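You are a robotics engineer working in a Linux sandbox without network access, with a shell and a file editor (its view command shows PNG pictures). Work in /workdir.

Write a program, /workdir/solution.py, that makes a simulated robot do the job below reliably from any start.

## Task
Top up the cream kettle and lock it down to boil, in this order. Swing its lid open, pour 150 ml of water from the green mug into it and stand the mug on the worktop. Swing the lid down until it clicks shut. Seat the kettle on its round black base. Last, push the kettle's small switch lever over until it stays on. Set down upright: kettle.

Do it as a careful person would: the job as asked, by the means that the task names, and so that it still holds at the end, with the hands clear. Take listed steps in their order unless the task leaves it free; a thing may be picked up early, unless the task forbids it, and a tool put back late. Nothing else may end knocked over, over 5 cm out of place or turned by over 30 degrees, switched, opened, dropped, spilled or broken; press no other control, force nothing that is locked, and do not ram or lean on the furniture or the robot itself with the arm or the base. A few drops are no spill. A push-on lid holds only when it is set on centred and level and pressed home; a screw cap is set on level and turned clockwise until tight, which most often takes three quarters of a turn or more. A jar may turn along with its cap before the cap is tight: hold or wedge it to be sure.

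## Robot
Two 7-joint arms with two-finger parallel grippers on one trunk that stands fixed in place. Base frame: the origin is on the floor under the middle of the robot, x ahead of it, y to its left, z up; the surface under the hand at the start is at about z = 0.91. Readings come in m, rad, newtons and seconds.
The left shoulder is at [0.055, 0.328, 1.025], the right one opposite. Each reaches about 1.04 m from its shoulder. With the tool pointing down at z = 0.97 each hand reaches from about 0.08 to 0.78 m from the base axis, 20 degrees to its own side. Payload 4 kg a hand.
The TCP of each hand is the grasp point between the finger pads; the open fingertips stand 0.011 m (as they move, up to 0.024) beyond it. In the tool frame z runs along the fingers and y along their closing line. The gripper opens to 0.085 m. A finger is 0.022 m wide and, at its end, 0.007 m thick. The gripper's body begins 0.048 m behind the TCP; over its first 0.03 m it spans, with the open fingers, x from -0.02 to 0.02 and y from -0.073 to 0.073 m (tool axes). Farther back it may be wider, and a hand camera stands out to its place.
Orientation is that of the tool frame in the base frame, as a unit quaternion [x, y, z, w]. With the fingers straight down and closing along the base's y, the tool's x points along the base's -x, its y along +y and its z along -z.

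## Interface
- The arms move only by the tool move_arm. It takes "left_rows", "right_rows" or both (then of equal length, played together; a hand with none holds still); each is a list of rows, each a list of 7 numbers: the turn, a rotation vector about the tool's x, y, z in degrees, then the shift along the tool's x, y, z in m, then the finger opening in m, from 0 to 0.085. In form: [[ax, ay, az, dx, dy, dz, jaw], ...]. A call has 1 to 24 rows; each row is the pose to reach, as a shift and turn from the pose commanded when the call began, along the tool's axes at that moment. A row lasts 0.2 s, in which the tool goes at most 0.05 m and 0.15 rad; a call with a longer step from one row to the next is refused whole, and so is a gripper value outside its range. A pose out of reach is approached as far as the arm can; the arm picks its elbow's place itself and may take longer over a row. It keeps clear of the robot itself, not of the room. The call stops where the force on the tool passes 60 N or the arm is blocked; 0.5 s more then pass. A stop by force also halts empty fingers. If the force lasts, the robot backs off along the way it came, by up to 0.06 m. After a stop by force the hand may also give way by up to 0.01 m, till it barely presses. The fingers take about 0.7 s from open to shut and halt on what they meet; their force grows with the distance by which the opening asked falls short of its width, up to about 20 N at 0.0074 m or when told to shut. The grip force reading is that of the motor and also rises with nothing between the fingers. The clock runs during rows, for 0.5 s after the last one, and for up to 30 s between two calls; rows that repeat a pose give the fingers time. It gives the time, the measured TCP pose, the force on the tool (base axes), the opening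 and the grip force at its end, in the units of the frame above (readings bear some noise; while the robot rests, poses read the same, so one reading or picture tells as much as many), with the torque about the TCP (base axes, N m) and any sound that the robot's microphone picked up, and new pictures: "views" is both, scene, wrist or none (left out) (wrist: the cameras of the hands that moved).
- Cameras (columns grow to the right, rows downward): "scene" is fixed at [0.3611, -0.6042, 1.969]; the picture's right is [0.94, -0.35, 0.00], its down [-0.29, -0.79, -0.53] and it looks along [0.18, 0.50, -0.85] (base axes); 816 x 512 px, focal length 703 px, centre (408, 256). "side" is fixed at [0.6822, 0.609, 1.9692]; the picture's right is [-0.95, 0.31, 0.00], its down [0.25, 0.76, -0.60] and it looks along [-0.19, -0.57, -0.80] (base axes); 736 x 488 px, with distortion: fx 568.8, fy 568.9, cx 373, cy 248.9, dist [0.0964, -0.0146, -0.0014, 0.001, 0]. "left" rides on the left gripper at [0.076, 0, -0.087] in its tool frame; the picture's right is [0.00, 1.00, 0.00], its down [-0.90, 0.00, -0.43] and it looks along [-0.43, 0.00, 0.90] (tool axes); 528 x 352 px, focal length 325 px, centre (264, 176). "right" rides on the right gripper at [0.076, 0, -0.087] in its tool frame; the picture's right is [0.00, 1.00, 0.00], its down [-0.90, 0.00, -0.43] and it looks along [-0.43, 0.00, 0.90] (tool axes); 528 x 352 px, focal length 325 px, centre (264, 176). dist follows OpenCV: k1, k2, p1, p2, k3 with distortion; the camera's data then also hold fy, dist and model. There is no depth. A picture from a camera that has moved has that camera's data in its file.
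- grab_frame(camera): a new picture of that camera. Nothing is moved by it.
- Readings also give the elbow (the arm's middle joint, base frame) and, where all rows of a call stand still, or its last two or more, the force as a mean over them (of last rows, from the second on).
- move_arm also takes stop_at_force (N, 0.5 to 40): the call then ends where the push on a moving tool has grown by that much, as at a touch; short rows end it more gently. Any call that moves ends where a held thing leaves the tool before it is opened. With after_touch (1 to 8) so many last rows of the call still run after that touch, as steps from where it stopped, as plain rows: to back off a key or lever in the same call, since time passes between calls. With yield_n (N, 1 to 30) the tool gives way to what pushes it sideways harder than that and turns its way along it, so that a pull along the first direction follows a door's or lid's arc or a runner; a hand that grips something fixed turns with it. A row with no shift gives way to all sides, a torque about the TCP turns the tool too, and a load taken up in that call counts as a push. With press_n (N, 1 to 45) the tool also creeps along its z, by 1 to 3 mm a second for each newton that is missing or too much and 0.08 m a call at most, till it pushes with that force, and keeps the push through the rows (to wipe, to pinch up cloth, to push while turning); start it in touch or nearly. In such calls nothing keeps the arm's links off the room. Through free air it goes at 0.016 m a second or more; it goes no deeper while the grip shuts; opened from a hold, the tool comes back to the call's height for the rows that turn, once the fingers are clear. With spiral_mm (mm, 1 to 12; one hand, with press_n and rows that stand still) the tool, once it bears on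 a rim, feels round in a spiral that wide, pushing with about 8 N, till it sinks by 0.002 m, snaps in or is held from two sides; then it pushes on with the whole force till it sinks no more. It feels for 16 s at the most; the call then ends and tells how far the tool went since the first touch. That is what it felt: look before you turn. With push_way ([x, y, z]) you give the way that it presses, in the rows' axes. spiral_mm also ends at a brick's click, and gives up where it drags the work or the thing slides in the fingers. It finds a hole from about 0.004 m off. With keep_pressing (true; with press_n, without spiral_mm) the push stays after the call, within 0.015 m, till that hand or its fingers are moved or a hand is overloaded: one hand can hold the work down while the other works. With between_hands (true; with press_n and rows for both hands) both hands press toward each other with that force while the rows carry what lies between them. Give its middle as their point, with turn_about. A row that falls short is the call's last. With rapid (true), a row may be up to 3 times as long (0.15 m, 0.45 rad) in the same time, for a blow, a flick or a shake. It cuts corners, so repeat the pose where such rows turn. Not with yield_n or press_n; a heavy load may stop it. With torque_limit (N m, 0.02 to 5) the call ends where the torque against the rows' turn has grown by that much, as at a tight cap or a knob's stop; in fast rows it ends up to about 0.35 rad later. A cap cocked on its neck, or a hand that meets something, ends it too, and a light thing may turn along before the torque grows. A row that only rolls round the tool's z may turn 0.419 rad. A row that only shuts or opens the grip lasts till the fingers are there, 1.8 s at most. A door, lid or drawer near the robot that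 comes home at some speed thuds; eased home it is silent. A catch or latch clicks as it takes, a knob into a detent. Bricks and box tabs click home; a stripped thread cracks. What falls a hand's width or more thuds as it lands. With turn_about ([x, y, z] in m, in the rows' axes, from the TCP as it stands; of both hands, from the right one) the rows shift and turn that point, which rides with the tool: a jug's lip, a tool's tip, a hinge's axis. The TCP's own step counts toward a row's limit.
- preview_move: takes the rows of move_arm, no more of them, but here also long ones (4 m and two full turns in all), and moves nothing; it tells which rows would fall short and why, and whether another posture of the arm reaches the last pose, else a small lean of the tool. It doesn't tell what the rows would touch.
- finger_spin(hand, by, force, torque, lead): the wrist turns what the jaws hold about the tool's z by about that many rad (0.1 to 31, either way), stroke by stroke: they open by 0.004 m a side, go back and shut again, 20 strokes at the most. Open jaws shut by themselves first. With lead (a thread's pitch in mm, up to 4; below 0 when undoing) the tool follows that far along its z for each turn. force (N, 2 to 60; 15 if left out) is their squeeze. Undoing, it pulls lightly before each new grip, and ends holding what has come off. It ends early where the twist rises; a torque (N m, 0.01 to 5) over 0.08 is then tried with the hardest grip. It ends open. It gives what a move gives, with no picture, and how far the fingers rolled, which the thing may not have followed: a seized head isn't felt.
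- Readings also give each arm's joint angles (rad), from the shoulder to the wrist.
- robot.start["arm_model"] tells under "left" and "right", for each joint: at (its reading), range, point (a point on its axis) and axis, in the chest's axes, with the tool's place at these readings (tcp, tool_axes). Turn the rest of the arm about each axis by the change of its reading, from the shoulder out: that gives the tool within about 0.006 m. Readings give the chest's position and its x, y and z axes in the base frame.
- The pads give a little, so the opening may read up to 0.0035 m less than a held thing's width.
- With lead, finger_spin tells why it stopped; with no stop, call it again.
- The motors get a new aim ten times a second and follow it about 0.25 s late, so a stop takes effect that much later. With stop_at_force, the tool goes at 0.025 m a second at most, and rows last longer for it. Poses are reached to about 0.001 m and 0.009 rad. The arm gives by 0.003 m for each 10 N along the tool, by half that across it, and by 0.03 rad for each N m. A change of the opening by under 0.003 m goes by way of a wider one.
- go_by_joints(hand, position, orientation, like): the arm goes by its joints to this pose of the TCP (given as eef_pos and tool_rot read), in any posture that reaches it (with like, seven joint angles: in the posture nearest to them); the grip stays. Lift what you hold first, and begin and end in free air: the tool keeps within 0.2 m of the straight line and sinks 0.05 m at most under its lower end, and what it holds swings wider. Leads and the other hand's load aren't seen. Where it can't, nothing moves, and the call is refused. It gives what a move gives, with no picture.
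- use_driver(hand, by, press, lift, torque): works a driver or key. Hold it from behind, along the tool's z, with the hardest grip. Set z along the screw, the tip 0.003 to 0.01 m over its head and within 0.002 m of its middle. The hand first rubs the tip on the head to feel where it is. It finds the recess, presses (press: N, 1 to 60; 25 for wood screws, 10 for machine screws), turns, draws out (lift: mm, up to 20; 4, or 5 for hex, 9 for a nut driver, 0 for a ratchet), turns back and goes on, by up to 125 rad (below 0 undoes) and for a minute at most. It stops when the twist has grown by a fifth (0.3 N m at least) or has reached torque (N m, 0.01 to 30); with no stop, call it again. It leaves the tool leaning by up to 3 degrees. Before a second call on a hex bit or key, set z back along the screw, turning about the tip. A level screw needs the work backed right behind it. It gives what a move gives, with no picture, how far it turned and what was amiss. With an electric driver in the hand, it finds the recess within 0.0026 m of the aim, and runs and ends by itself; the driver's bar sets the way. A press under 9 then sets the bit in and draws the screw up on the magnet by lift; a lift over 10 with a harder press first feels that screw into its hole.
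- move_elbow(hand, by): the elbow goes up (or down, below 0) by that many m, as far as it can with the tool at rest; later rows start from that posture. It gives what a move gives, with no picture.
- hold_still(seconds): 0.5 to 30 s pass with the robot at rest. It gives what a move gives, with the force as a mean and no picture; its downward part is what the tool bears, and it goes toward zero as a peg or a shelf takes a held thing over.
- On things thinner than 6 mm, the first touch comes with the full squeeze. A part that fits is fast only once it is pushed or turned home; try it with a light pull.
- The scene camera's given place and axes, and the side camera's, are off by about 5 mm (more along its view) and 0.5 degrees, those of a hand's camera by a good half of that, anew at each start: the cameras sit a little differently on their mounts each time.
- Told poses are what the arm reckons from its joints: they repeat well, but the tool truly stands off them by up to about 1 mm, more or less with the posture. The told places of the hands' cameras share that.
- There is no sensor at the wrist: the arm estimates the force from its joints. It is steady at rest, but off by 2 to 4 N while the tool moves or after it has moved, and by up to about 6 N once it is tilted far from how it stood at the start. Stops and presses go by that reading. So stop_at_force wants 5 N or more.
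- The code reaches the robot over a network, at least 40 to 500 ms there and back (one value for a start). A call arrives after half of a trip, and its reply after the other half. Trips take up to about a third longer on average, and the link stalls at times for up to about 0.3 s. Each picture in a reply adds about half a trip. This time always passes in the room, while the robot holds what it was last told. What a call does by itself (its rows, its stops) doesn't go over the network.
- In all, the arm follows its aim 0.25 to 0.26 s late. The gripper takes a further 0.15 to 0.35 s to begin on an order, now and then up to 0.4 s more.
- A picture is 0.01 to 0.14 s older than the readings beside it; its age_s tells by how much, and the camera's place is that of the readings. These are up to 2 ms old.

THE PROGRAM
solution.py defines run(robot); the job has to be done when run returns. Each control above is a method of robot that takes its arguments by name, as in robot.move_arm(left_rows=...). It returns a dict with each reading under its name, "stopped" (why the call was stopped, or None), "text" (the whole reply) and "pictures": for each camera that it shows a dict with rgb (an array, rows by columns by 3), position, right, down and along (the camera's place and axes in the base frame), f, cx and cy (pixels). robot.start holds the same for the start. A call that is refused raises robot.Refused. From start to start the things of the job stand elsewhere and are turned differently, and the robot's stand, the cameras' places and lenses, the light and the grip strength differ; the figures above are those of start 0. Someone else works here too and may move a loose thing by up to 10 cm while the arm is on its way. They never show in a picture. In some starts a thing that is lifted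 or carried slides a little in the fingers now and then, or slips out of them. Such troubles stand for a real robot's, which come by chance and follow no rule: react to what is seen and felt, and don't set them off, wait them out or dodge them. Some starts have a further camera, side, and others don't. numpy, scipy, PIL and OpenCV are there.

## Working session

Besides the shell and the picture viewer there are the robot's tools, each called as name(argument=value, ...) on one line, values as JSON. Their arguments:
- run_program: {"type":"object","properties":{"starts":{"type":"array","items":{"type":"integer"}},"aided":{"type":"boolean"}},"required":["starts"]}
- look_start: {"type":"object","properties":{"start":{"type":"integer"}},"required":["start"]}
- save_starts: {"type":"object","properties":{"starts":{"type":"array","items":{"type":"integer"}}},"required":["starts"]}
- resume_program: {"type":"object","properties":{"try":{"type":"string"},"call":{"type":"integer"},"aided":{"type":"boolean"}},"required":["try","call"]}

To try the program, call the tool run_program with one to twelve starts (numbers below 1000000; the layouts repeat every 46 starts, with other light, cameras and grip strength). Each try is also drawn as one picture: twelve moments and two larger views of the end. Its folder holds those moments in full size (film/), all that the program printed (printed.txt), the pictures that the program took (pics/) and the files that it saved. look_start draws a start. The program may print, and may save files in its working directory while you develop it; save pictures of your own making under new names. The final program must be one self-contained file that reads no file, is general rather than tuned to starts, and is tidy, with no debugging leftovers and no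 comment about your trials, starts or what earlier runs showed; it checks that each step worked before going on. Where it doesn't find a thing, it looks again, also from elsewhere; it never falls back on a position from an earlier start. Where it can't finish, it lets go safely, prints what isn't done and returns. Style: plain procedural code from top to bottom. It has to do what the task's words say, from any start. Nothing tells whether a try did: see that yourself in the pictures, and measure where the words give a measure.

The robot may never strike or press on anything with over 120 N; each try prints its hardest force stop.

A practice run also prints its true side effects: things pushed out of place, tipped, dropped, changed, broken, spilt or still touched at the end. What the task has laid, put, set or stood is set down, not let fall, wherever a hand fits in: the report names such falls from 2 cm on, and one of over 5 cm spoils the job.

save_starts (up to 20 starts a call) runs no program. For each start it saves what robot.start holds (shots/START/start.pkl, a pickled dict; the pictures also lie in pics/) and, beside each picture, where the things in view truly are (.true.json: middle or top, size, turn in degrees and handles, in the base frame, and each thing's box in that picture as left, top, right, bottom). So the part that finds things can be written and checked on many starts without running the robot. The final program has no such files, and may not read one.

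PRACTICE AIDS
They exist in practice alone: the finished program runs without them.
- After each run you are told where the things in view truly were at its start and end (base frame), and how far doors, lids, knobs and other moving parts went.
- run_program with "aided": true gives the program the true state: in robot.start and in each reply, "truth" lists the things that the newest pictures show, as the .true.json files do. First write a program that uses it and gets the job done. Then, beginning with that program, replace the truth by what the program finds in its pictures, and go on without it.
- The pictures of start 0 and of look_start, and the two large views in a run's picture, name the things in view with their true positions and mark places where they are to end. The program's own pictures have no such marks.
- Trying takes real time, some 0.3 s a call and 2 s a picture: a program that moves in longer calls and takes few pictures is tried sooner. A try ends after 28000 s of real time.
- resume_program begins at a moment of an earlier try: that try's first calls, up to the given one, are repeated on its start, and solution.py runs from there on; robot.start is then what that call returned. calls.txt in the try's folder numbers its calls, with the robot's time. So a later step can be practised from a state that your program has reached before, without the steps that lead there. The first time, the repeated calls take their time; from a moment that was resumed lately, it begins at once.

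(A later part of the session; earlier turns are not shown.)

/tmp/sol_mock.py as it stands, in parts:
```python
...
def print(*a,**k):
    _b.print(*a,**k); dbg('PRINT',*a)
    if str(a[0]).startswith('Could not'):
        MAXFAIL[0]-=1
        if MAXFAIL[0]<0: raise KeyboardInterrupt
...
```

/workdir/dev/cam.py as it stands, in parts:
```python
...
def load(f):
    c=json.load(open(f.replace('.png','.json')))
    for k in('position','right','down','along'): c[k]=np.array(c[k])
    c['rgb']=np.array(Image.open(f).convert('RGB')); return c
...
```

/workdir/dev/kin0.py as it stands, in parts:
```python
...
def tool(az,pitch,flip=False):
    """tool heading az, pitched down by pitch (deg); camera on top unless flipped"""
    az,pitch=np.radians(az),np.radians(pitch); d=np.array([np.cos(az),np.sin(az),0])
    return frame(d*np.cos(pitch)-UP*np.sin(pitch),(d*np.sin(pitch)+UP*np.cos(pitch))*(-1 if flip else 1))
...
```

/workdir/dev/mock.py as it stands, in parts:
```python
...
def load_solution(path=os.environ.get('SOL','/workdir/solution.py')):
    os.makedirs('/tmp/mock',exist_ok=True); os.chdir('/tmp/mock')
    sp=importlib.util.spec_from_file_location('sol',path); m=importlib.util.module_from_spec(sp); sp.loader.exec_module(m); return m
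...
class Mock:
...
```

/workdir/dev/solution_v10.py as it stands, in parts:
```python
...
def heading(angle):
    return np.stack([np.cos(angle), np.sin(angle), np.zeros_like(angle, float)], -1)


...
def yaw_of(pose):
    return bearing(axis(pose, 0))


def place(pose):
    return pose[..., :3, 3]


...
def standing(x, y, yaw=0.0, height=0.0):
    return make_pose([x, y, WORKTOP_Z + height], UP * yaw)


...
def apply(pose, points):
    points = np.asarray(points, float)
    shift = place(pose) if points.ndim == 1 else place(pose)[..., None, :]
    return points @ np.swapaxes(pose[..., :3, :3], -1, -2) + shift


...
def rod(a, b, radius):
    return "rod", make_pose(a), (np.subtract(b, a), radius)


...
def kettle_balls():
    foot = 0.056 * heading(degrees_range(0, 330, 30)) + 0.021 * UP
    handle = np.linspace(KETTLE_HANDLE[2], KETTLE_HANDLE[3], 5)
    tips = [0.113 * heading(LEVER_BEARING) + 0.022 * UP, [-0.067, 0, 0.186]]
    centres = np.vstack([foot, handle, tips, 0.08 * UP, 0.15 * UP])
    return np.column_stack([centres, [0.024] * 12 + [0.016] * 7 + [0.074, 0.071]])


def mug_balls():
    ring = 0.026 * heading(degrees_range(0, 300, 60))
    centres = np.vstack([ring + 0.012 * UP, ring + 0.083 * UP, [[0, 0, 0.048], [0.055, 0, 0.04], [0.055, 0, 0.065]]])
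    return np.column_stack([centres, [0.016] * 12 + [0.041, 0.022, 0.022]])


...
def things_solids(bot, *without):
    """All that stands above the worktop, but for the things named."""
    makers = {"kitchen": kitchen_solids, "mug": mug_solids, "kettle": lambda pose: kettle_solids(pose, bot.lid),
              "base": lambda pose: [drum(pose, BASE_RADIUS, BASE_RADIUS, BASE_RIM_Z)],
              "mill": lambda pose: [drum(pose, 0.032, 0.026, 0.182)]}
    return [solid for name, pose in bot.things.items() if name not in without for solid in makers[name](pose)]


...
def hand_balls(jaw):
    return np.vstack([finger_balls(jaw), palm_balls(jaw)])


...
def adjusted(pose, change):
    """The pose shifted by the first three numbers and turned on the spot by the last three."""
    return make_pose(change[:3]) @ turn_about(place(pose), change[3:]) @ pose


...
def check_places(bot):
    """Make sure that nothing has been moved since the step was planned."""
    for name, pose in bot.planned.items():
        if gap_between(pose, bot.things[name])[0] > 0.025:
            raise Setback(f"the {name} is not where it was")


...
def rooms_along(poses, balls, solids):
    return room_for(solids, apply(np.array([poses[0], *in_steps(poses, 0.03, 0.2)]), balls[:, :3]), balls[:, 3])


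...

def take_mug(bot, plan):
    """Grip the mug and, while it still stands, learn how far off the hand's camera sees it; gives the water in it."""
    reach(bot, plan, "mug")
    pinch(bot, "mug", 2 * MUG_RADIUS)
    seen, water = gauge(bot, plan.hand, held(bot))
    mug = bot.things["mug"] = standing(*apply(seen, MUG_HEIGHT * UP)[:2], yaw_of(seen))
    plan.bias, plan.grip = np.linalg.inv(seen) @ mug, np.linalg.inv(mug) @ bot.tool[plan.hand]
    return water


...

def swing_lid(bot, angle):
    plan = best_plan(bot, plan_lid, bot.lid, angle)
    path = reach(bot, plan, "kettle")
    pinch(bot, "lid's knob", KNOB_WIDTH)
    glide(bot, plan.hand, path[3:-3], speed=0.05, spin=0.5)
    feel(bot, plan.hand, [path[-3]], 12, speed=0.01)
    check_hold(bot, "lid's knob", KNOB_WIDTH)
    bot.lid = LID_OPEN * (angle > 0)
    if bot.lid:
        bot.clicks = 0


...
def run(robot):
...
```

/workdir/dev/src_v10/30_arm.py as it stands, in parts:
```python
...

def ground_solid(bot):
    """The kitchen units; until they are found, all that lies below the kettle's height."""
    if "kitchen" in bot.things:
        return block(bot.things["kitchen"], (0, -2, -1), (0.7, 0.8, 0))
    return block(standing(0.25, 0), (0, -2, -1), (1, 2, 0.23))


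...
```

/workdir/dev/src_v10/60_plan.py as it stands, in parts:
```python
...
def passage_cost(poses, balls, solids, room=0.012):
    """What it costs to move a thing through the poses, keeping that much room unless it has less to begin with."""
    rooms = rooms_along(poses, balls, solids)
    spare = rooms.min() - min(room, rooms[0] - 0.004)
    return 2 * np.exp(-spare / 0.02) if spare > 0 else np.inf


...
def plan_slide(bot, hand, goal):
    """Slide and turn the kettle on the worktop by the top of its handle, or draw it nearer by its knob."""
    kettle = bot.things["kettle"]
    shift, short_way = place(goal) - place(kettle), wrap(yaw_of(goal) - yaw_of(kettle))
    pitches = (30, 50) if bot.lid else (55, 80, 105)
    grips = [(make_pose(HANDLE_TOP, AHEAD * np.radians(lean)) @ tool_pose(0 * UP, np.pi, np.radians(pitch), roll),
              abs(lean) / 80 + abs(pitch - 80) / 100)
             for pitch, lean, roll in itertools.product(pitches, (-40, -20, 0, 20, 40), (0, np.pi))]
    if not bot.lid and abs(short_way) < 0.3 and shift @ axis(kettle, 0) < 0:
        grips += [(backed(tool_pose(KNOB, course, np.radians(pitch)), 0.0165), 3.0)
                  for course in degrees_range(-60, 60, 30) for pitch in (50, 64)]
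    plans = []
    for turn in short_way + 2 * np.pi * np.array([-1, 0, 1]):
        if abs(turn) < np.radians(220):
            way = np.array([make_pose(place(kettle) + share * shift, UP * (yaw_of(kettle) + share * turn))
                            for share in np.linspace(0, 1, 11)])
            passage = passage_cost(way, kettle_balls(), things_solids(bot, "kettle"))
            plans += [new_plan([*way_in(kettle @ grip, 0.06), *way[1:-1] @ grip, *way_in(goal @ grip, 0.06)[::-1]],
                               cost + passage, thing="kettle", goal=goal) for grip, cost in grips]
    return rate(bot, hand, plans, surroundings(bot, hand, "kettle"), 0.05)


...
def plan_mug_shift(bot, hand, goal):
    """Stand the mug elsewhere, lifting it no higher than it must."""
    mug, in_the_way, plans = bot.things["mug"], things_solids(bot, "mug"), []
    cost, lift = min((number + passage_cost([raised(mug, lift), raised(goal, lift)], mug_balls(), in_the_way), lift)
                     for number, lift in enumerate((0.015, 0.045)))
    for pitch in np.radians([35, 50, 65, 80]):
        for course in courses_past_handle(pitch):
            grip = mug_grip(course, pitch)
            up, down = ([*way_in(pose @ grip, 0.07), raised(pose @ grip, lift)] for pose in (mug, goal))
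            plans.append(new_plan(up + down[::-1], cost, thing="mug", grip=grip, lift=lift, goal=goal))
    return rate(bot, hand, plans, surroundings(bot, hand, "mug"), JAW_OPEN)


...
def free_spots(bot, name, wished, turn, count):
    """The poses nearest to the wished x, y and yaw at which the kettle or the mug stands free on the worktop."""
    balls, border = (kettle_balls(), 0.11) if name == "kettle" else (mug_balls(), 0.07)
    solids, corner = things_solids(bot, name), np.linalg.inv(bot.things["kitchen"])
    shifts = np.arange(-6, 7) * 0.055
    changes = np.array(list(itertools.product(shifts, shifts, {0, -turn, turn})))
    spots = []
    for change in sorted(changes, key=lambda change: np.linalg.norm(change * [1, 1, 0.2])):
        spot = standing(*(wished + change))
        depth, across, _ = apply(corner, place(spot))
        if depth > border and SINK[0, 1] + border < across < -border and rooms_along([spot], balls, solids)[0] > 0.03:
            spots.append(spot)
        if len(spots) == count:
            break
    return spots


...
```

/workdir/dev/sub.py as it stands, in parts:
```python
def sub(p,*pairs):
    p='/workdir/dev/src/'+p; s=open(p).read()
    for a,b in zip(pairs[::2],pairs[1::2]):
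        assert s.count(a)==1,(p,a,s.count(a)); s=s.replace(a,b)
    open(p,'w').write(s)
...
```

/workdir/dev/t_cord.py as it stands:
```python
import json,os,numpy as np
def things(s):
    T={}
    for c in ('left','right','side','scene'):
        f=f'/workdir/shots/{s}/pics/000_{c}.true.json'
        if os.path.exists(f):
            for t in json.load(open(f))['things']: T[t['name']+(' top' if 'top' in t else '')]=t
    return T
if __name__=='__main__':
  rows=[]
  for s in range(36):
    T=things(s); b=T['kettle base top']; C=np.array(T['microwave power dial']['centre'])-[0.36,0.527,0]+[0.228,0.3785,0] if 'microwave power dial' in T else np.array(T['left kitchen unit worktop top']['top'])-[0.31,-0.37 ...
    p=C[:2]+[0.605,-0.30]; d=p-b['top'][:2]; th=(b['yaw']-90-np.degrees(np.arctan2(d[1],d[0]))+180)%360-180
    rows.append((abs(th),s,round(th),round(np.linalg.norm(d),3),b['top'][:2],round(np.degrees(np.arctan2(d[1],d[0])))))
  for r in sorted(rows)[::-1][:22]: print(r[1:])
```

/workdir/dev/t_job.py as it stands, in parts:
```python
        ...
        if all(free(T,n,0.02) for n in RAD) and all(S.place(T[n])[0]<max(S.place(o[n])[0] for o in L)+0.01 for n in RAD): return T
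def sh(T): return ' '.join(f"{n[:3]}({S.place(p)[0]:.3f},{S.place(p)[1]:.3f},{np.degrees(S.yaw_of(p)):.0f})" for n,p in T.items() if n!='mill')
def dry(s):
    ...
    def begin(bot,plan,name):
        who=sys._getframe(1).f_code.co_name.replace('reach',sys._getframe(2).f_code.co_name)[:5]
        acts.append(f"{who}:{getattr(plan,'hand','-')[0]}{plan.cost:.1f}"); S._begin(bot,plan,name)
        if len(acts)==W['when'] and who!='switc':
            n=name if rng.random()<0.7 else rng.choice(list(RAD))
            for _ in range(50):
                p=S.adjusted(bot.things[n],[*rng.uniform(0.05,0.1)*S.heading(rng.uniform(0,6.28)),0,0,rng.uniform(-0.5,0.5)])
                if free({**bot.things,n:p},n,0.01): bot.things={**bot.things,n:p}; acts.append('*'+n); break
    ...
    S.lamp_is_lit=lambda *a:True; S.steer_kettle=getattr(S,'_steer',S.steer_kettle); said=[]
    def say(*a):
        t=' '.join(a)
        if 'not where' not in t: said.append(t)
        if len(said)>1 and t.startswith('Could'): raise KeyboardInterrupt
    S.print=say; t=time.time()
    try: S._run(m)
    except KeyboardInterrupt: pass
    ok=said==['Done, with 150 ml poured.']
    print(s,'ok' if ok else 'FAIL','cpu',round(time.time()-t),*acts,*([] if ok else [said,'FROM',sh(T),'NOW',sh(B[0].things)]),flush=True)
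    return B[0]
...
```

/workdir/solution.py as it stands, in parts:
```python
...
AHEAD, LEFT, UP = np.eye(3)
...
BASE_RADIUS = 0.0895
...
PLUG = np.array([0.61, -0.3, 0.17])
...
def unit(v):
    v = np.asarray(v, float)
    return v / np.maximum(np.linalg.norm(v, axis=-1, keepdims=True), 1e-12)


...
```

View /tmp/b.png

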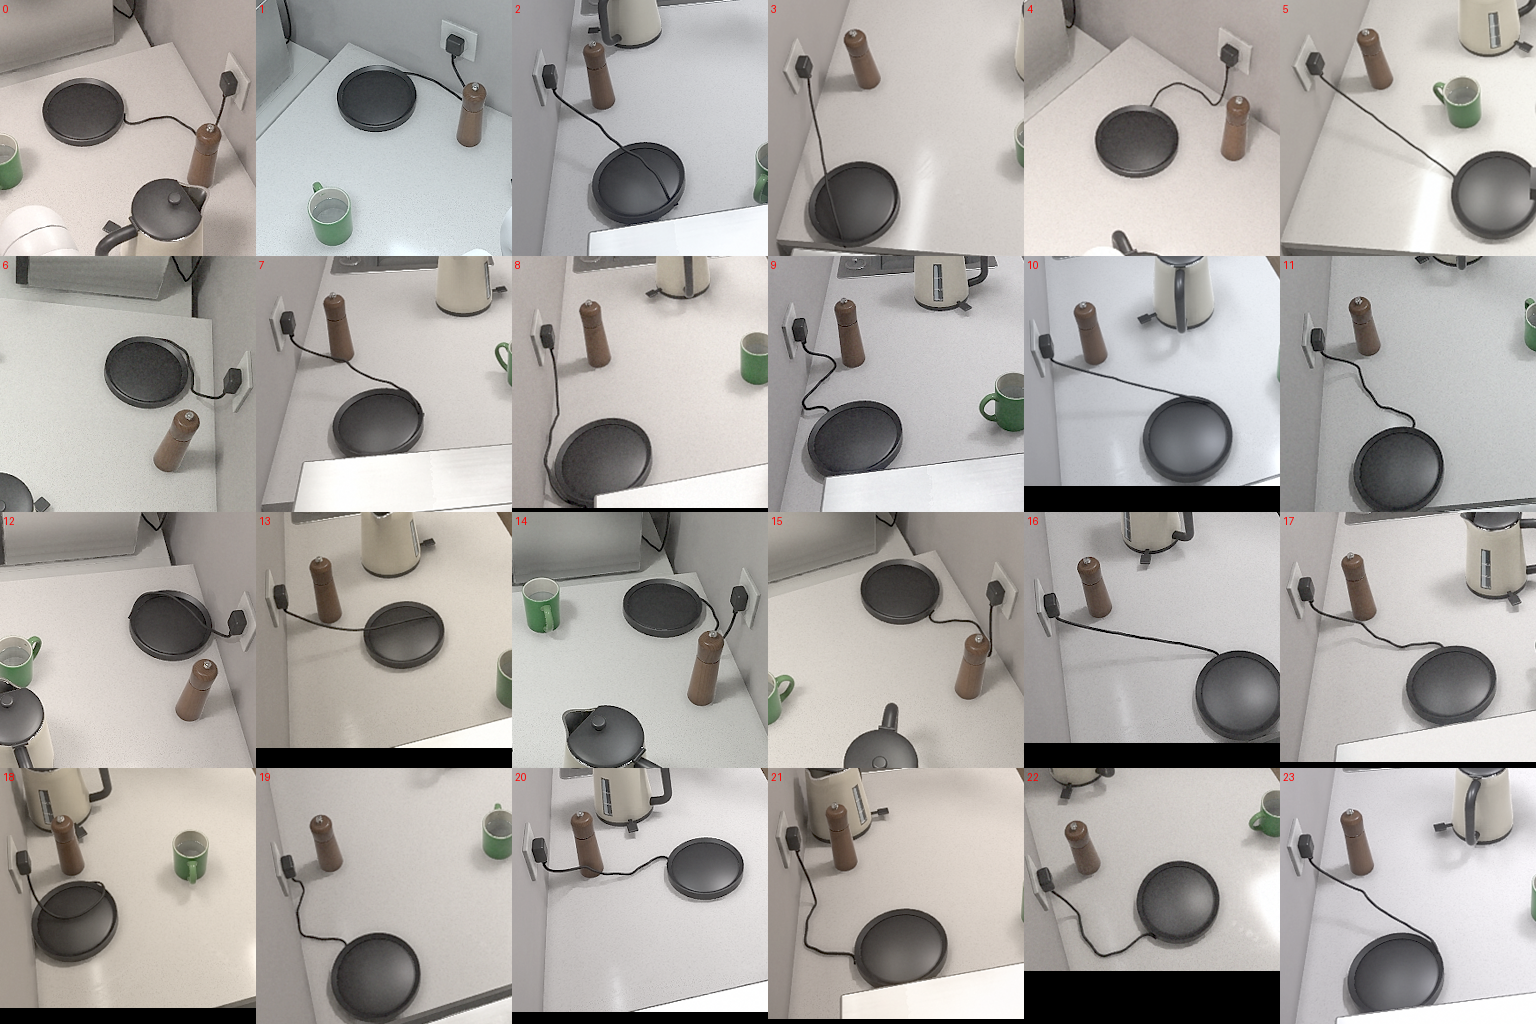

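View /tmp/a.png

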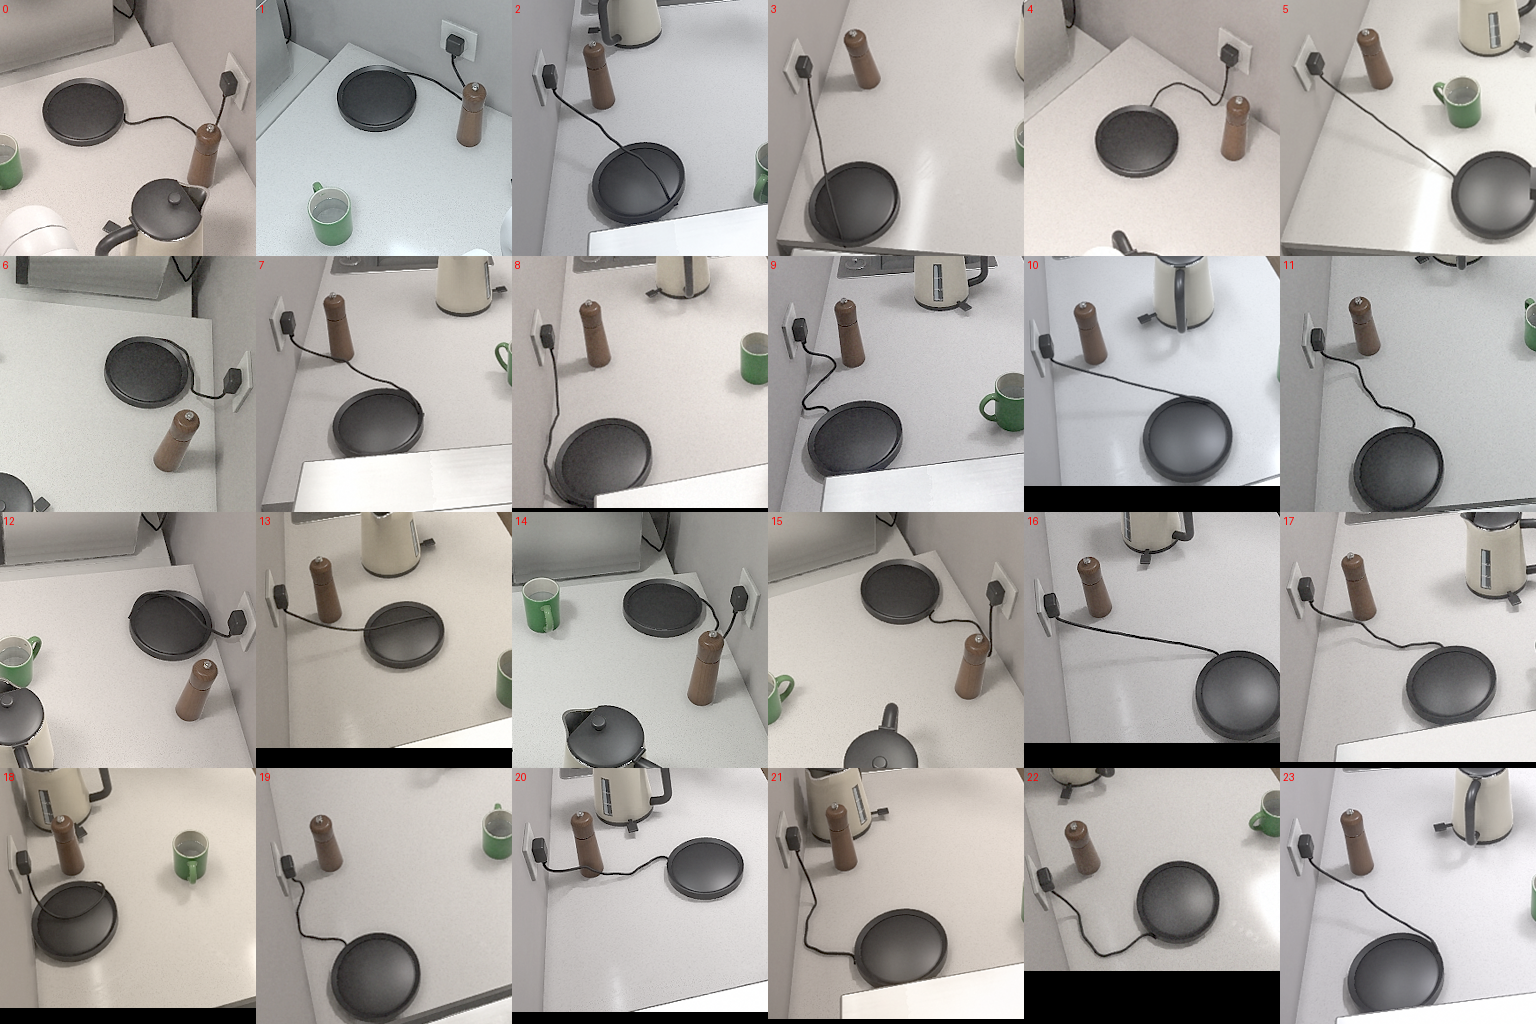

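```bash
cd /workdir/dev; cat dbg.py | head -80; cat sub.py; cat ../shots/16/pics/000_scene.true.json | python3 -c "
import json,sys
for t in json.load(sys.stdin)['things']: print({k:v for k,v in t.items() if k!='box'})"
```

```text
# ---- development only
import builtins as _b, time as _time, pickle as _pickle, sys as _sys
_log=open('log.txt','w')
np.set_printoptions(suppress=True,precision=4,linewidth=200)
def dbg(*a): _b.print(*a,file=_log,flush=True)
TRUTH={}
def _things(r):
    for t in r.get('truth',None) or []:
        TRUTH[t['name']+(' top' if 'top' in t else '')]=t
        if t['name']=='kettle base' and 'centre' in t: TRUTH['kettle base top']=dict(top=t['centre'],yaw=(t['yaw']+360)%360-180)
class Spy:
    def __init__(s,robot):
        s.r=robot; s.start=dict(robot.start); s.t0=_time.time()
        if 'arm_model' not in s.start: dbg('no arm model'); s.start['arm_model']=_pickle.load(open('/workdir/shots/0/start.pkl','rb'))['arm_model']
        s.Refused=robot.Refused; s.n=0; s.hs=HANDS; _things(robot.start); s.last=robot.start
    def __getattr__(s,name):
        def call(**k):
            who=[]; f=_sys._getframe(1)
            while f and f.f_code.co_name!='run': who.append(f.f_code.co_name); f=f.f_back
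            who=[w for w in who if w not in('play','glide','travel','go_to','<listcomp>','<genexpr>')][:2]
            try: r=getattr(s.r,name)(**k)
            except s.Refused as e: dbg('  REFUSED',name,who,e); raise
            s.n+=1; _things(r)
            if name=='grab_frame':
                _pickle.dump(dict(cam=k['camera'],pic=dict(r['pictures'][k['camera']]),last={a:b for a,b in s.last.items() if a not in('pictures','truth')},truth=dict(TRUTH),fresh=[t['name'] for t in r.get('truth',None) or []],who=who),open(f"g{s.n:03d}_{k['camera']}.pkl",'wb'))
            if 't' in r:
                s.last=r
                hs=[k['hand']] if 'hand' in k else [h for h in HANDS if h+'_rows' in k] or s.hs
                s.hs=hs
                extra=[l for l in r['text'].split('\n') if not l.startswith(('left_','right_','chest','t:','left joints','right joints','stops so','hardest'))]
                for h in hs:
                    dbg(f"  #{s.n} {r['t']} ({_time.time()-s.t0:.0f}) {name[:2]} {'<'.join(who)} {h[0]}",r[h+'_eef_pos'],'F',r.get(h+'_mean force',r[h+'_ft_force']),'T',r[h+'_wrist_torque'],'w',r[h+'_gripper_width'],r[h+'_finger_force'],*(['dq',np.abs(np.array(k['like'])-r[h+'_joint angles']).max().round(2)] if 'like' in k else []),'q',np.round(r[h+'_joint angles'],2).tolist(),*extra)
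            return r
        return call
KP=np.array([[0.0315,0,0.098],[0.1251,0,0.113],[0.0616,0,0.199],[0.0359,-0.0625,0.022],[-0.0128,0,0.222]])
def true_kettle():
    T=TRUTH; M=KP.copy(); M[4]=apply(turn_about(HINGE,LEFT*np.radians(T['kettle lid']['now'])),M[4])
    P=np.array([T['kettle']['centre'],T['kettle']['handles'][0],T['kettle lid']['pivot'],T['kettle switch']['pivot'] if 'kettle switch' in T else [0,0,0],T['kettle lid']['handles'][0]])
    if abs(np.linalg.norm(P[3]-P[0])-np.linalg.norm(M[3]-M[0]))>0.0015 or abs(np.linalg.norm(P[3]-P[1])-np.linalg.norm(M[3]-M[1]))>0.0015: P=P[[0,1,2,4]];M=M[[0,1,2,4]]
    R=Rotation.align_vectors(P-P.mean(0),M-M.mean(0))[0]
    if T['kettle']['tilt']==0: R=Rotation.from_euler('z',R.as_euler('ZYX')[0])
    return make_pose(P.mean(0)-R.apply(M.mean(0)),R.as_rotvec())
def show(pose): return f"{place(pose).round(4)} ypr {Rotation.from_matrix(pose[:3,:3]).as_euler('ZYX',degrees=True).round(1)}"
def true_things():
    T=TRUTH; m=T['mug']; y=np.radians(m['yaw']); c=np.array(m['centre'])-0.019*heading(y)
    C=np.array(T['microwave power dial']['centre'])-[0.36,0.527,0]+[0.228,0.3785,0]
    mill=T['pepper mill']['centre'] if 'pepper mill' in T else C+[0.52,-0.388,0]
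    return dict(kettle=true_kettle(),mug=standing(c[0],c[1],y),base=standing(*T['kettle base top']['top'][:2]),kitchen=standing(C[0],C[1]),mill=standing(*mill[:2]))
def preload(s):
    import json
    for c in['left','right','side','scene']: _things(dict(truth=json.load(open(f'/workdir/shots/{s}/pics/000_{c}.true.json'))['things']))
def sub(p,*pairs):
    p='/workdir/dev/src/'+p; s=open(p).read()
    for a,b in zip(pairs[::2],pairs[1::2]):
        assert s.count(a)==1,(p,a,s.count(a)); s=s.replace(a,b)
    open(p,'w').write(s)
def redef(p,name,text):
    import re
    p='/workdir/dev/src/'+p; s=open(p).read().rstrip('\n')+'\n\n\n'
    m=re.search(r'^def '+name+r'\(.*?\n\n\n',s,re.S|re.M); assert m,name
    open(p,'w').write((s[:m.start()]+(text.strip('\n')+'\n\n\n' if text else '')+s[m.end():]).rstrip('\n')+'\n')
{'name': 'kettle lid', 'centre': [0.576, -0.211, 1.109], 'handles': [[0.587, -0.223, 1.132]], 'moves': 'turns', 'axis': [-0.76, -0.65, 0.0], 'pivot': [0.539, -0.166, 1.109], 'now': -0.0, 'shut_open': [0.0, 82.0]}
{'name': 'mug', 'centre': [0.287, 0.116, 0.957], 'size': [0.116, 0.078, 0.095], 'yaw': 42.0, 'tilt': 0, 'foot_top_z': [0.91, 1.005], 'handles': [[0.327, 0.152, 0.965]]}
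{'name': 'kettle', 'centre': [0.559, -0.189, 1.008], 'size': [0.219, 0.156, 0.196], 'yaw': 130.0, 'tilt': 0, 'foot_top_z': [0.91, 1.106], 'handles': [[0.498, -0.118, 1.023]]}
{'name': 'left kitchen unit worktop', 'top': [0.538, 0.003, 0.91], 'size': [0.747, 0.596], 'yaw': -90.0}
{'name': 'kettle base', 'top': [0.511, 0.289, 0.927], 'size': [0.02, 0.02], 'yaw': 15.0}
{'name': 'kettle switch', 'centre': [0.617, -0.108, 0.932], 'handles': [[0.619, -0.104, 0.936]], 'moves': 'turns', 'axis': [-0.94, 0.34, 0.0], 'pivot': [0.604, -0.145, 0.932], 'now': -0.0, 'shut_open': [0.0, 14.0]}
{'name': 'microwave power dial', 'centre': [0.36, 0.527, 1.044], 'handles': [[0.36, 0.527, 1.044]], 'moves': 'turns', 'axis': [1.0, 0.0, 0.0], 'pivot': [0.374, 0.527, 1.044], 'now': 180.0, 'shut_open': [0.0, 180.0]}
{'name': 'kettle base', 'centre': [0.511, 0.289, 0.921], 'size': [0.179, 0.179, 0.023], 'yaw': -165.0, 'tilt': 0, 'foot_top_z': [0.91, 0.933]}
{'name': 'microwave timer dial', 'centre': [0.36, 0.527, 0.947], 'handles': [[0.36, 0.527, 0.947]], 'moves': 'turns', 'axis': [1.0, 0.0, 0.0], 'pivot': [0.374, 0.527, 0.947], 'now': 0.0, 'shut_open': [0.0, 300.0]}
{'name': 'kettle base cord', 'centre': [0.675, 0.133, 0.971], 'corners': [[0.525, 0.193, 0.917], [0.827, 0.08, 1.05], [0.828, 0.083, 1.044], [0.527, 0.2, 0.915]], 'top_z': 1.05}
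{'name': 'microwave door', 'centre': [0.388, 0.756, 0.991], 'handles': [[0.336, 0.611, 0.991]], 'moves': 'turns', 'axis': [0.0, 0.0, -1.0], 'pivot': [0.374, 0.928, 0.985], 'now': 0.0, 'shut_open': [0.0, 100.0]}
```

```bash
cd /workdir/dev; cat > t_job2.py <<'E'
# dry run of the clean program on the kinematic mock; reports how near hand, mug and kettle come to a model of the cord
import sys,time; sys.path.insert(0,'/workdir/dev')
from mock import *
from t_cord import things
S=load_solution()
def layout(s):
    T=things(s); g=lambda n,off:S.standing(*(np.array(T[n]['centre'])-off*S.heading(np.radians(T[n]['yaw'])))[:2],np.radians(T[n]['yaw']))
    C=np.array(T['microwave power dial']['centre'])-[0.36,0.527,0]+[0.228,0.3785,0] if 'microwave power dial' in T else np.array(T['left kitchen unit worktop top']['top'])-[0.31,-0.375,0]
    mill=T['pepper mill']['centre'] if 'pepper mill' in T else C+[0.52,-0.388,0]
    b=T['kettle base top']
    return dict(kettle=g('kettle',0.0315),mug=g('mug',0.019),base=S.standing(*b['top'][:2]),kitchen=S.standing(*C[:2]),mill=S.standing(*mill[:2])),np.radians(b['yaw']-90)
L=[layout(s) for s in range(46)]
RAD=dict(kettle=S.kettle_balls(),mug=S.mug_balls(),base=np.array([[0,0,0,0.09]]))
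def free(T,n,gap):
    b=S.SimpleNamespace(things=T,lid=0); d,a,_=S.apply(np.linalg.inv(T['kitchen']),S.place(T[n])); r=0.05 if n=='mug' else 0.09
    return d>r and -0.782+r<a<-r and S.rooms_along([T[n]],RAD[n],S.things_solids(b,n))[0]>gap
def mixed(rng):
    while True:
        T=dict(L[rng.integers(46)][0])
        for n in RAD:
            o=L[rng.integers(46)][0]; p=S.place(o[n])-S.place(o['kitchen'])+S.place(T['kitchen'])+rng.normal(0,0.015,3); T[n]=S.standing(*p[:2],rng.uniform(-3.14,3.14)*(n!='base'))
        if all(free(T,n,0.02) for n in RAD) and all(S.place(T[n])[0]<max(S.place(o[n])[0] for o,_ in L)+0.01 for n in RAD): return T,rng.uniform(0,6.28)
def sh(T): return ' '.join(f"{n[:3]}({S.place(p)[0]:.3f},{S.place(p)[1]:.3f},{np.degrees(S.yaw_of(p)):.0f})" for n,p in T.items() if n!='mill')
O={n:getattr(S,n) for n in('tip_mug','swing_lid','note','begin','play','pinch','let_go')}
def dry(s):
    rng=np.random.default_rng(s); T,ex=L[s] if s<100 else mixed(rng) if s%2 else L[s//2%46]
    a=S.place(T['base'])+0.097*S.heading(ex)+0.005*S.UP; b=S.apply(T['kitchen'],[0.6,-0.297,0.137]); u=np.linspace(0,1,7)[:,None]
    P=a+(b-a)*np.hstack([u,u,u**1.6]); cord=[S.rod(p,q,0.003) for p,q in zip(P[:-1],P[1:])]
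    m=Mock(S,s%46); W=dict(water=200,when=rng.choice([1,1,1,2,2,3,4,5,6]) if s>=100 else 99,hold=None); acts=[]; B=[]; near={}
    def observe(bot,**c):
        if not bot.things: bot.things={n:S.adjusted(p,[*rng.normal(0,0.003,2),0,0,0,0]) for n,p in T.items()}; B.append(bot)
        return {**bot.things,**c}
    def tip(bot,*a): O['tip_mug'](bot,*a); W['water']=50
    def swing(bot,a): O['swing_lid'](bot,a); bot.clicks=a<0
    def pinch(bot,part,w):
        if part in RAD: W['hold']=(part,np.linalg.inv(bot.tool[bot.plan.hand])@bot.things[part])
    def let_go(bot): W['hold']=None; O['let_go'](bot)
    def play(bot,hand,poses,jaw=None,**k):
        if len(poses):
            way=np.array([bot.aim[hand],*poses]); key=acts[-1] if acts else '-'
            for tag,r in [('hand',S.rooms_along(way,S.hand_balls(bot.jaw[hand]),cord).min())]+([(W['hold'][0],S.rooms_along(way@W['hold'][1],RAD[W['hold'][0]],cord).min())] if W['hold'] else []):
                if r<0.005: near[key+' '+tag]=min(near.get(key+' '+tag,1e9),round(r*1000))
        return O['play'](bot,hand,poses,jaw,**k)
    def begin(bot,plan,name):
        who=sys._getframe(1).f_code.co_name.replace('reach',sys._getframe(2).f_code.co_name).replace('take_mug',sys._getframe(3).f_code.co_name)[:5]
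        acts.append(f"{who}:{getattr(plan,'hand','-')[0]}{plan.cost:.1f}"); O['begin'](bot,plan,name)
        if len(acts)==W['when'] and who!='switc':
            n=name if rng.random()<0.7 else rng.choice(['mug','kettle'])
            for _ in range(50):
                p=S.adjusted(bot.things[n],[*rng.uniform(0.05,0.1)*S.heading(rng.uniform(0,6.28)),0,0,rng.uniform(-0.5,0.5)])
                if free({**bot.things,n:p},n,0.01): bot.things={**bot.things,n:p}; acts.append('*'+n); break
    def note(bot,r):
        O['note'](bot,r)
        for h in S.HANDS: bot.force[h]=np.array([0,0,-300*r[h+'_eef_pos'][2]])
        return r
    S.observe,S.check_hold,S.gauge,S.tip_mug,S.swing_lid,S.note,S.begin,S.play,S.pinch,S.let_go=observe,lambda *a:0,lambda b,h,g:(g,W['water']),tip,swing,note,begin,play,pinch,let_go
    S.lamp_is_lit=lambda *a:True; said=[]
    def say(*a):
        t=' '.join(a)
        if 'not where' not in t: said.append(t)
        if len(said)>1 and t.startswith('Could'): raise KeyboardInterrupt
    S.print=say; t=time.time()
    try: S.run(m)
    except KeyboardInterrupt: pass
    ok=said==['Done, with 150 ml poured.']
    print(s,'ok' if ok else 'FAIL',round(time.time()-t),*[a for a in acts if a[:3]!='swi' or float(a.split(':')[1][1:])>3],*([] if ok else [said,'FROM',sh(T),'NOW',sh(B[0].things)]),near or '',flush=True)
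    return B[0]
if __name__=='__main__':
    for s in map(int,sys.argv[1:]): dry(s)
E
export OMP_NUM_THREADS=1 OPENBLAS_NUM_THREADS=1; SOL=/workdir/dev/solution_v10.py timeout 200 python3 t_job2.py 16 5
(SOL=/workdir/dev/solution_v10.py python3 t_job2.py $(seq 0 22) > /tmp/old_a.txt 2>&1 &) ; (SOL=/workdir/dev/solution_v10.py python3 t_job2.py $(seq 23 45) > /tmp/old_b.txt 2>&1 &); sleep 420; cat /tmp/old_a.txt /tmp/old_b.txt
```

```text
16 ok 80 shift:r8.3 slide:r3.4 pour:r3.1 shift:l3.1 slide:r0.7 carry:l2.7 {'shift:r8.3 mug': -11, 'pour:r3.1 mug': -11, 'shift:l3.1 mug': -9}
5 ok 7 pour:l3.9 carry:r3.7 
0 ok 41 shift:l8.1 slide:r1.2 pour:r3.8 carry:l2.7 
1 ok 71 shift:r8.2 slide:r2.9 pour:r3.1 slide:r1.0 carry:l3.5 
2 ok 73 slide:r3.3 slide:r1.3 pour:r3.2 slide:r1.1 carry:l2.3 
3 ok 19 shift:l7.2 pour:r3.3 shift:r2.8 slide:r0.9 carry:l2.6 
4 ok 110 shift:l8.6 slide:r3.9 slide:r1.3 pour:r3.2 slide:r1.5 carry:l2.4 
5 ok 8 pour:l3.9 carry:r3.7 
6 ok 38 shift:l7.7 slide:l3.2 slide:r2.6 pour:r3.6 carry:l3.1 
7 ok 14 shift:l7.0 pour:r3.3 slide:r0.8 carry:l2.4 
8 ok 40 shift:l8.0 slide:r3.1 slide:r2.3 pour:r3.6 carry:l2.9 
23 ok 26 shift:l7.6 slide:r3.5 slide:r2.1 pour:r3.6 carry:l2.6 
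24 ok 20 shift:l7.5 slide:r2.4 pour:r3.6 carry:l2.5 
25 ok 43 shift:r6.9 pour:r3.0 shift:l11.5 slide:r1.3 carry:l11.3 
26 ok 63 shift:r8.1 slide:l3.4 slide:r2.2 pour:r3.6 carry:l3.7 
27 ok 28 shift:r7.5 slide:r1.5 pour:r3.6 carry:l2.6 
28 ok 32 shift:r7.7 slide:r3.9 slide:r1.8 pour:r3.6 carry:l3.1 
29 ok 28 shift:l7.7 slide:r2.3 pour:r3.6 carry:l2.9 
30 ok 26 shift:r7.6 pour:r3.6 slide:r1.2 carry:r2.6 
31 ok 64 shift:l8.3 slide:r3.0 pour:r3.2 slide:r1.0 carry:l2.1 
```

```bash
cd /workdir/dev; grep -n "def ground_solid\|def plan_slide\|def free_spots" src/*.py; PYTHONPATH=. python3 - <<'E'
from sub import *
sub('30_arm.py','''def ground_solid(bot):''','''def worktop_solids(bot, name):
    """What is in a thing's way on the worktop: the others, and the cord from the plug to any side of the base."""
    wall_end, base = apply(bot.things["kitchen"], PLUG - 0.12 * UP), place(bot.things["base"])
    aside = BASE_RADIUS * unit(np.cross(UP, base - wall_end))
    return things_solids(bot, name) + [rod(wall_end, base + side * aside, 0.012) for side in (-1, 0, 1)]


def ground_solid(bot):''')
sub('60_plan.py','passage_cost(way, kettle_balls(), things_solids(bot, "kettle"))','passage_cost(way, kettle_balls(), worktop_solids(bot, "kettle"))',
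'mug, in_the_way, plans = bot.things["mug"], things_solids(bot, "mug"), []','mug, in_the_way, plans = bot.things["mug"], worktop_solids(bot, "mug"), []',
'solids, corner = things_solids(bot, name),','solids, corner = worktop_solids(bot, name),')
E
./build.sh; cp ../solution.py /tmp/new1.py; sleep 400; cat /tmp/old_a.txt /tmp/old_b.txt | awk '($1>8 && $1<23) || $1>31'; pgrep -f t_job2
```

```text
src/30_arm.py:235:def ground_solid(bot):
src/60_plan.py:61:def plan_slide(bot, hand, goal):
src/60_plan.py:213:def free_spots(bot, name, wished, turn, count):
9 ok 77 shift:r8.2 slide:r1.2 pour:r3.1 slide:r1.0 carry:l3.5 
10 ok 25 slide:l3.5 slide:r2.0 pour:r4.2 carry:l2.1 
11 ok 38 slide:r3.6 slide:r2.0 pour:l3.4 shift:l3.4 slide:r0.7 carry:l3.1 
12 ok 56 pour:r3.3 shift:l8.4 slide:r1.1 carry:l8.1 
13 ok 20 shift:r7.4 pour:r3.4 slide:r1.4 carry:r2.8 
14 ok 91 shift:l8.3 slide:r1.2 pour:r3.1 slide:r1.0 carry:l3.7 
15 ok 90 slide:r3.7 slide:r2.3 pour:r3.7 shift:r3.2 slide:r1.0 carry:l2.9 
32 ok 108 shift:r8.2 slide:r2.9 slide:r1.9 pour:r3.1 slide:r1.4 carry:l2.6 
33 ok 84 shift:l8.3 slide:r1.3 pour:r3.1 slide:r1.0 carry:l3.2 
34 ok 16 shift:r6.8 pour:r3.1 slide:r1.5 carry:l2.7 
35 ok 21 shift:r7.6 slide:r3.7 pour:r3.7 carry:l2.4 
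36 ok 27 shift:l7.7 slide:r2.4 pour:r3.8 carry:l2.2 
37 ok 84 shift:l8.3 slide:r2.5 pour:r3.3 slide:r0.9 carry:l4.4 
38 ok 37 shift:l7.8 slide:r0.7 pour:r3.6 carry:l3.2 
39 ok 24 shift:l7.6 slide:r0.8 pour:r3.8 carry:l2.2 
40 ok 13 pour:r3.5 slide:r0.8 carry:l2.5 
41 ok 24 shift:r7.5 slide:r2.0 pour:r3.6 carry:l2.2 
42 ok 31 shift:l8.0 slide:r1.2 pour:r3.7 carry:l2.9 
43 ok 26 slide:r1.7 pour:l4.6 carry:l2.5 
15323
15326
```

```bash
cd /workdir/dev; export OMP_NUM_THREADS=1 OPENBLAS_NUM_THREADS=1; sleep 60; SOL=/tmp/new1.py timeout 500 python3 t_job2.py 16 5 10 26 43 22 20; cat /tmp/old_a.txt /tmp/old_b.txt | awk '($1>15 && $1<23) || $1>43'; pgrep -f t_job2
```

```text
16 ok 80 shift:r8.2 slide:r2.3 pour:r3.8 carry:l3.7 
5 ok 8 pour:l3.9 carry:r3.7 
10 ok 26 slide:l3.5 slide:r2.0 pour:r4.2 carry:l2.1 
26 ok 79 shift:r8.1 slide:l3.4 slide:r2.2 pour:r3.6 carry:l3.7 
43 ok 26 slide:r2.0 pour:l4.6 carry:l2.5 
22 ok 32 shift:l7.4 slide:r3.5 slide:r2.3 pour:r3.6 carry:l2.4 
20 ok 37 shift:l8.0 slide:r1.8 pour:r4.1 carry:l2.4 
16 ok 86 shift:r8.3 slide:r3.4 pour:r3.1 shift:l3.1 slide:r0.7 carry:l2.7 {'shift:r8.3 mug': -11, 'pour:r3.1 mug': -11, 'shift:l3.1 mug': -9}
17 ok 88 shift:l8.2 slide:r2.9 pour:r3.2 slide:r1.0 carry:l2.0 
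18 ok 107 slide:r2.8 pour:l3.7 shift:l5.8 slide:r1.3 carry:l5.5 
44 ok 33 slide:r3.1 pour:r4.4 carry:l3.5 
45 ok 71 slide:r1.3 pour:r3.8 slide:r1.1 carry:l2.8 
15323
```

```bash
cd /workdir/dev; export OMP_NUM_THREADS=1 OPENBLAS_NUM_THREADS=1; (SOL=/tmp/new1.py nohup python3 t_job2.py 124 216 308 400 0 1 2 3 4 6 7 8 9 11 12 13 14 15 17 18 19 21 > /tmp/new_a.txt 2>&1 &) ; (SOL=/tmp/new1.py nohup python3 t_job2.py 23 24 25 $(seq 27 42) 44 45 $(seq 101 2 121) > /tmp/new_b.txt 2>&1 &); python3 -c "print(46*7001+16)"
```

```text
322062
```

run_program(starts=[542356,322062])

```text
start 542356: the program ran to its end; ended at 511 s after 261 calls; force stops 0; side effects: none; picture: runs/054_start542356/film.png
truly, at the start (base frame, m): kettle lid middle [0.576, -0.211, 1.109], turned to -0.0 degrees (shut 0.0, open 82.0); mug middle [0.287, 0.116, 0.957], turned 42.0 degrees; kettle middle [0.559, -0.189, 1.008], turned 130.0 degrees; left kitchen unit worktop top [0.538, 0.003, 0.91], turned -90.0 degrees; kettle base top [0.511, 0.289, 0.927], turned 15.0 degrees; kettle switch middle [0.617, -0.108, 0.932], turned to -0.0 degrees (shut 0.0, open 14.0); microwave power dial middle [0.36, 0.527, 1.044], turned to 180.0 degrees (shut 0.0, open 180.0); kettle base middle [0.511, 0.289, 0.921], turned -165.0 degrees; microwave timer dial middle [0.36, 0.527, 0.947], turned to 0.0 degrees (shut 0.0, open 300.0); kettle base cord middle [0.675, 0.133, 0.971]
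truly, at the end (base frame, m): kettle lid middle [0.515, 0.285, 1.125], turned to -0.0 degrees (shut 0.0, open 82.0); mug middle [0.601, 0.074, 0.957], turned 18.0 degrees; kettle middle [0.528, 0.26, 1.024], turned -60.0 degrees; left kitchen unit worktop top [0.538, 0.003, 0.91], turned -90.0 degrees; kettle switch middle [0.457, 0.192, 0.939], turned to 14.0 degrees (shut 0.0, open 14.0); microwave power dial middle [0.36, 0.527, 1.044], turned to 180.0 degrees (shut 0.0, open 180.0); tap spout middle [0.7, -0.67, 1.182], turned to 0.0 degrees (shut 0.0, open 60.0); microwave timer dial middle [0.36, 0.527, 0.947], turned to 0.0 degrees (shut 0.0, open 300.0); microwave plug middle [0.822, 0.55, 1.22], turned -90.0 degrees
truly, parts that move: kettle lid turns from 0 (shut) to 82 (open) degrees: -0 at the start, -0 to 82 on the way, -0 at the end; kettle switch turns from 0 (shut) to 14 (open) degrees: -0 at the start, -0 to 14 on the way, 14 at the end; microwave power dial turns from 0 (shut) to 180 (open) degrees: 180 at the start, 180 to 180 on the way, 180 at the end; microwave timer dial turns from 0 (shut) to 300 (open) degrees: 0 at the start, 0 to 0 on the way, 0 at the end; tap spout turns from 0 (shut) to 60 (open) degrees: 0 at the start, 0 to 0 on the way, 0 at the end
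Done, with 150 ml poured.

start 322062: the program ran to its end; ended at 464 s after 232 calls; force stops 0; side effects: none; picture: runs/054_start322062/film.png
truly, at the start (base frame, m): kettle lid middle [0.576, -0.211, 1.109], turned to -0.0 degrees (shut 0.0, open 82.0); mug middle [0.287, 0.116, 0.957], turned 42.0 degrees; kettle middle [0.559, -0.189, 1.008], turned 130.0 degrees; left kitchen unit worktop top [0.538, 0.003, 0.91], turned -90.0 degrees; kettle base top [0.511, 0.289, 0.927], turned 15.0 degrees; kettle switch middle [0.617, -0.108, 0.932], turned to -0.0 degrees (shut 0.0, open 14.0); microwave power dial middle [0.36, 0.527, 1.044], turned to 180.0 degrees (shut 0.0, open 180.0); kettle base middle [0.511, 0.289, 0.921], turned -165.0 degrees; microwave timer dial middle [0.36, 0.527, 0.947], turned to 0.0 degrees (shut 0.0, open 300.0); kettle base cord middle [0.675, 0.133, 0.971]; microwave door middle [0.388, 0.756, 0.991], turned to 0.0 degrees (shut 0.0, open 100.0)
truly, at the end (base frame, m): kettle lid middle [0.514, 0.285, 1.125], turned to -0.0 degrees (shut 0.0, open 82.0); mug middle [0.603, 0.079, 0.957], turned 17.0 degrees; kettle middle [0.527, 0.26, 1.024], turned -61.0 degrees; left kitchen unit worktop top [0.538, 0.003, 0.91], turned -90.0 degrees; kettle switch middle [0.455, 0.193, 0.939], turned to 14.0 degrees (shut 0.0, open 14.0); microwave power dial middle [0.36, 0.527, 1.044], turned to 180.0 degrees (shut 0.0, open 180.0); tap spout middle [0.7, -0.67, 1.182], turned to 0.0 degrees (shut 0.0, open 60.0); microwave timer dial middle [0.36, 0.527, 0.947], turned to 0.0 degrees (shut 0.0, open 300.0); microwave plug middle [0.822, 0.55, 1.22], turned -90.0 degrees
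truly, parts that move: kettle lid turns from 0 (shut) to 82 (open) degrees: -0 at the start, -0 to 82 on the way, -0 at the end; kettle switch turns from 0 (shut) to 14 (open) degrees: -0 at the start, -0 to 14 on the way, 14 at the end; microwave power dial turns from 0 (shut) to 180 (open) degrees: 180 at the start, 180 to 180 on the way, 180 at the end; microwave timer dial turns from 0 (shut) to 300 (open) degrees: 0 at the start, 0 to 0 on the way, 0 at the end; microwave door turns from 0 (shut) to 100 (open) degrees: 0 at the start, 0 to 0 on the way, 0 at the end; tap spout turns from 0 (shut) to 60 (open) degrees: 0 at the start, 0 to 0 on the way, 0 at the end
Done, with 151 ml poured.
```

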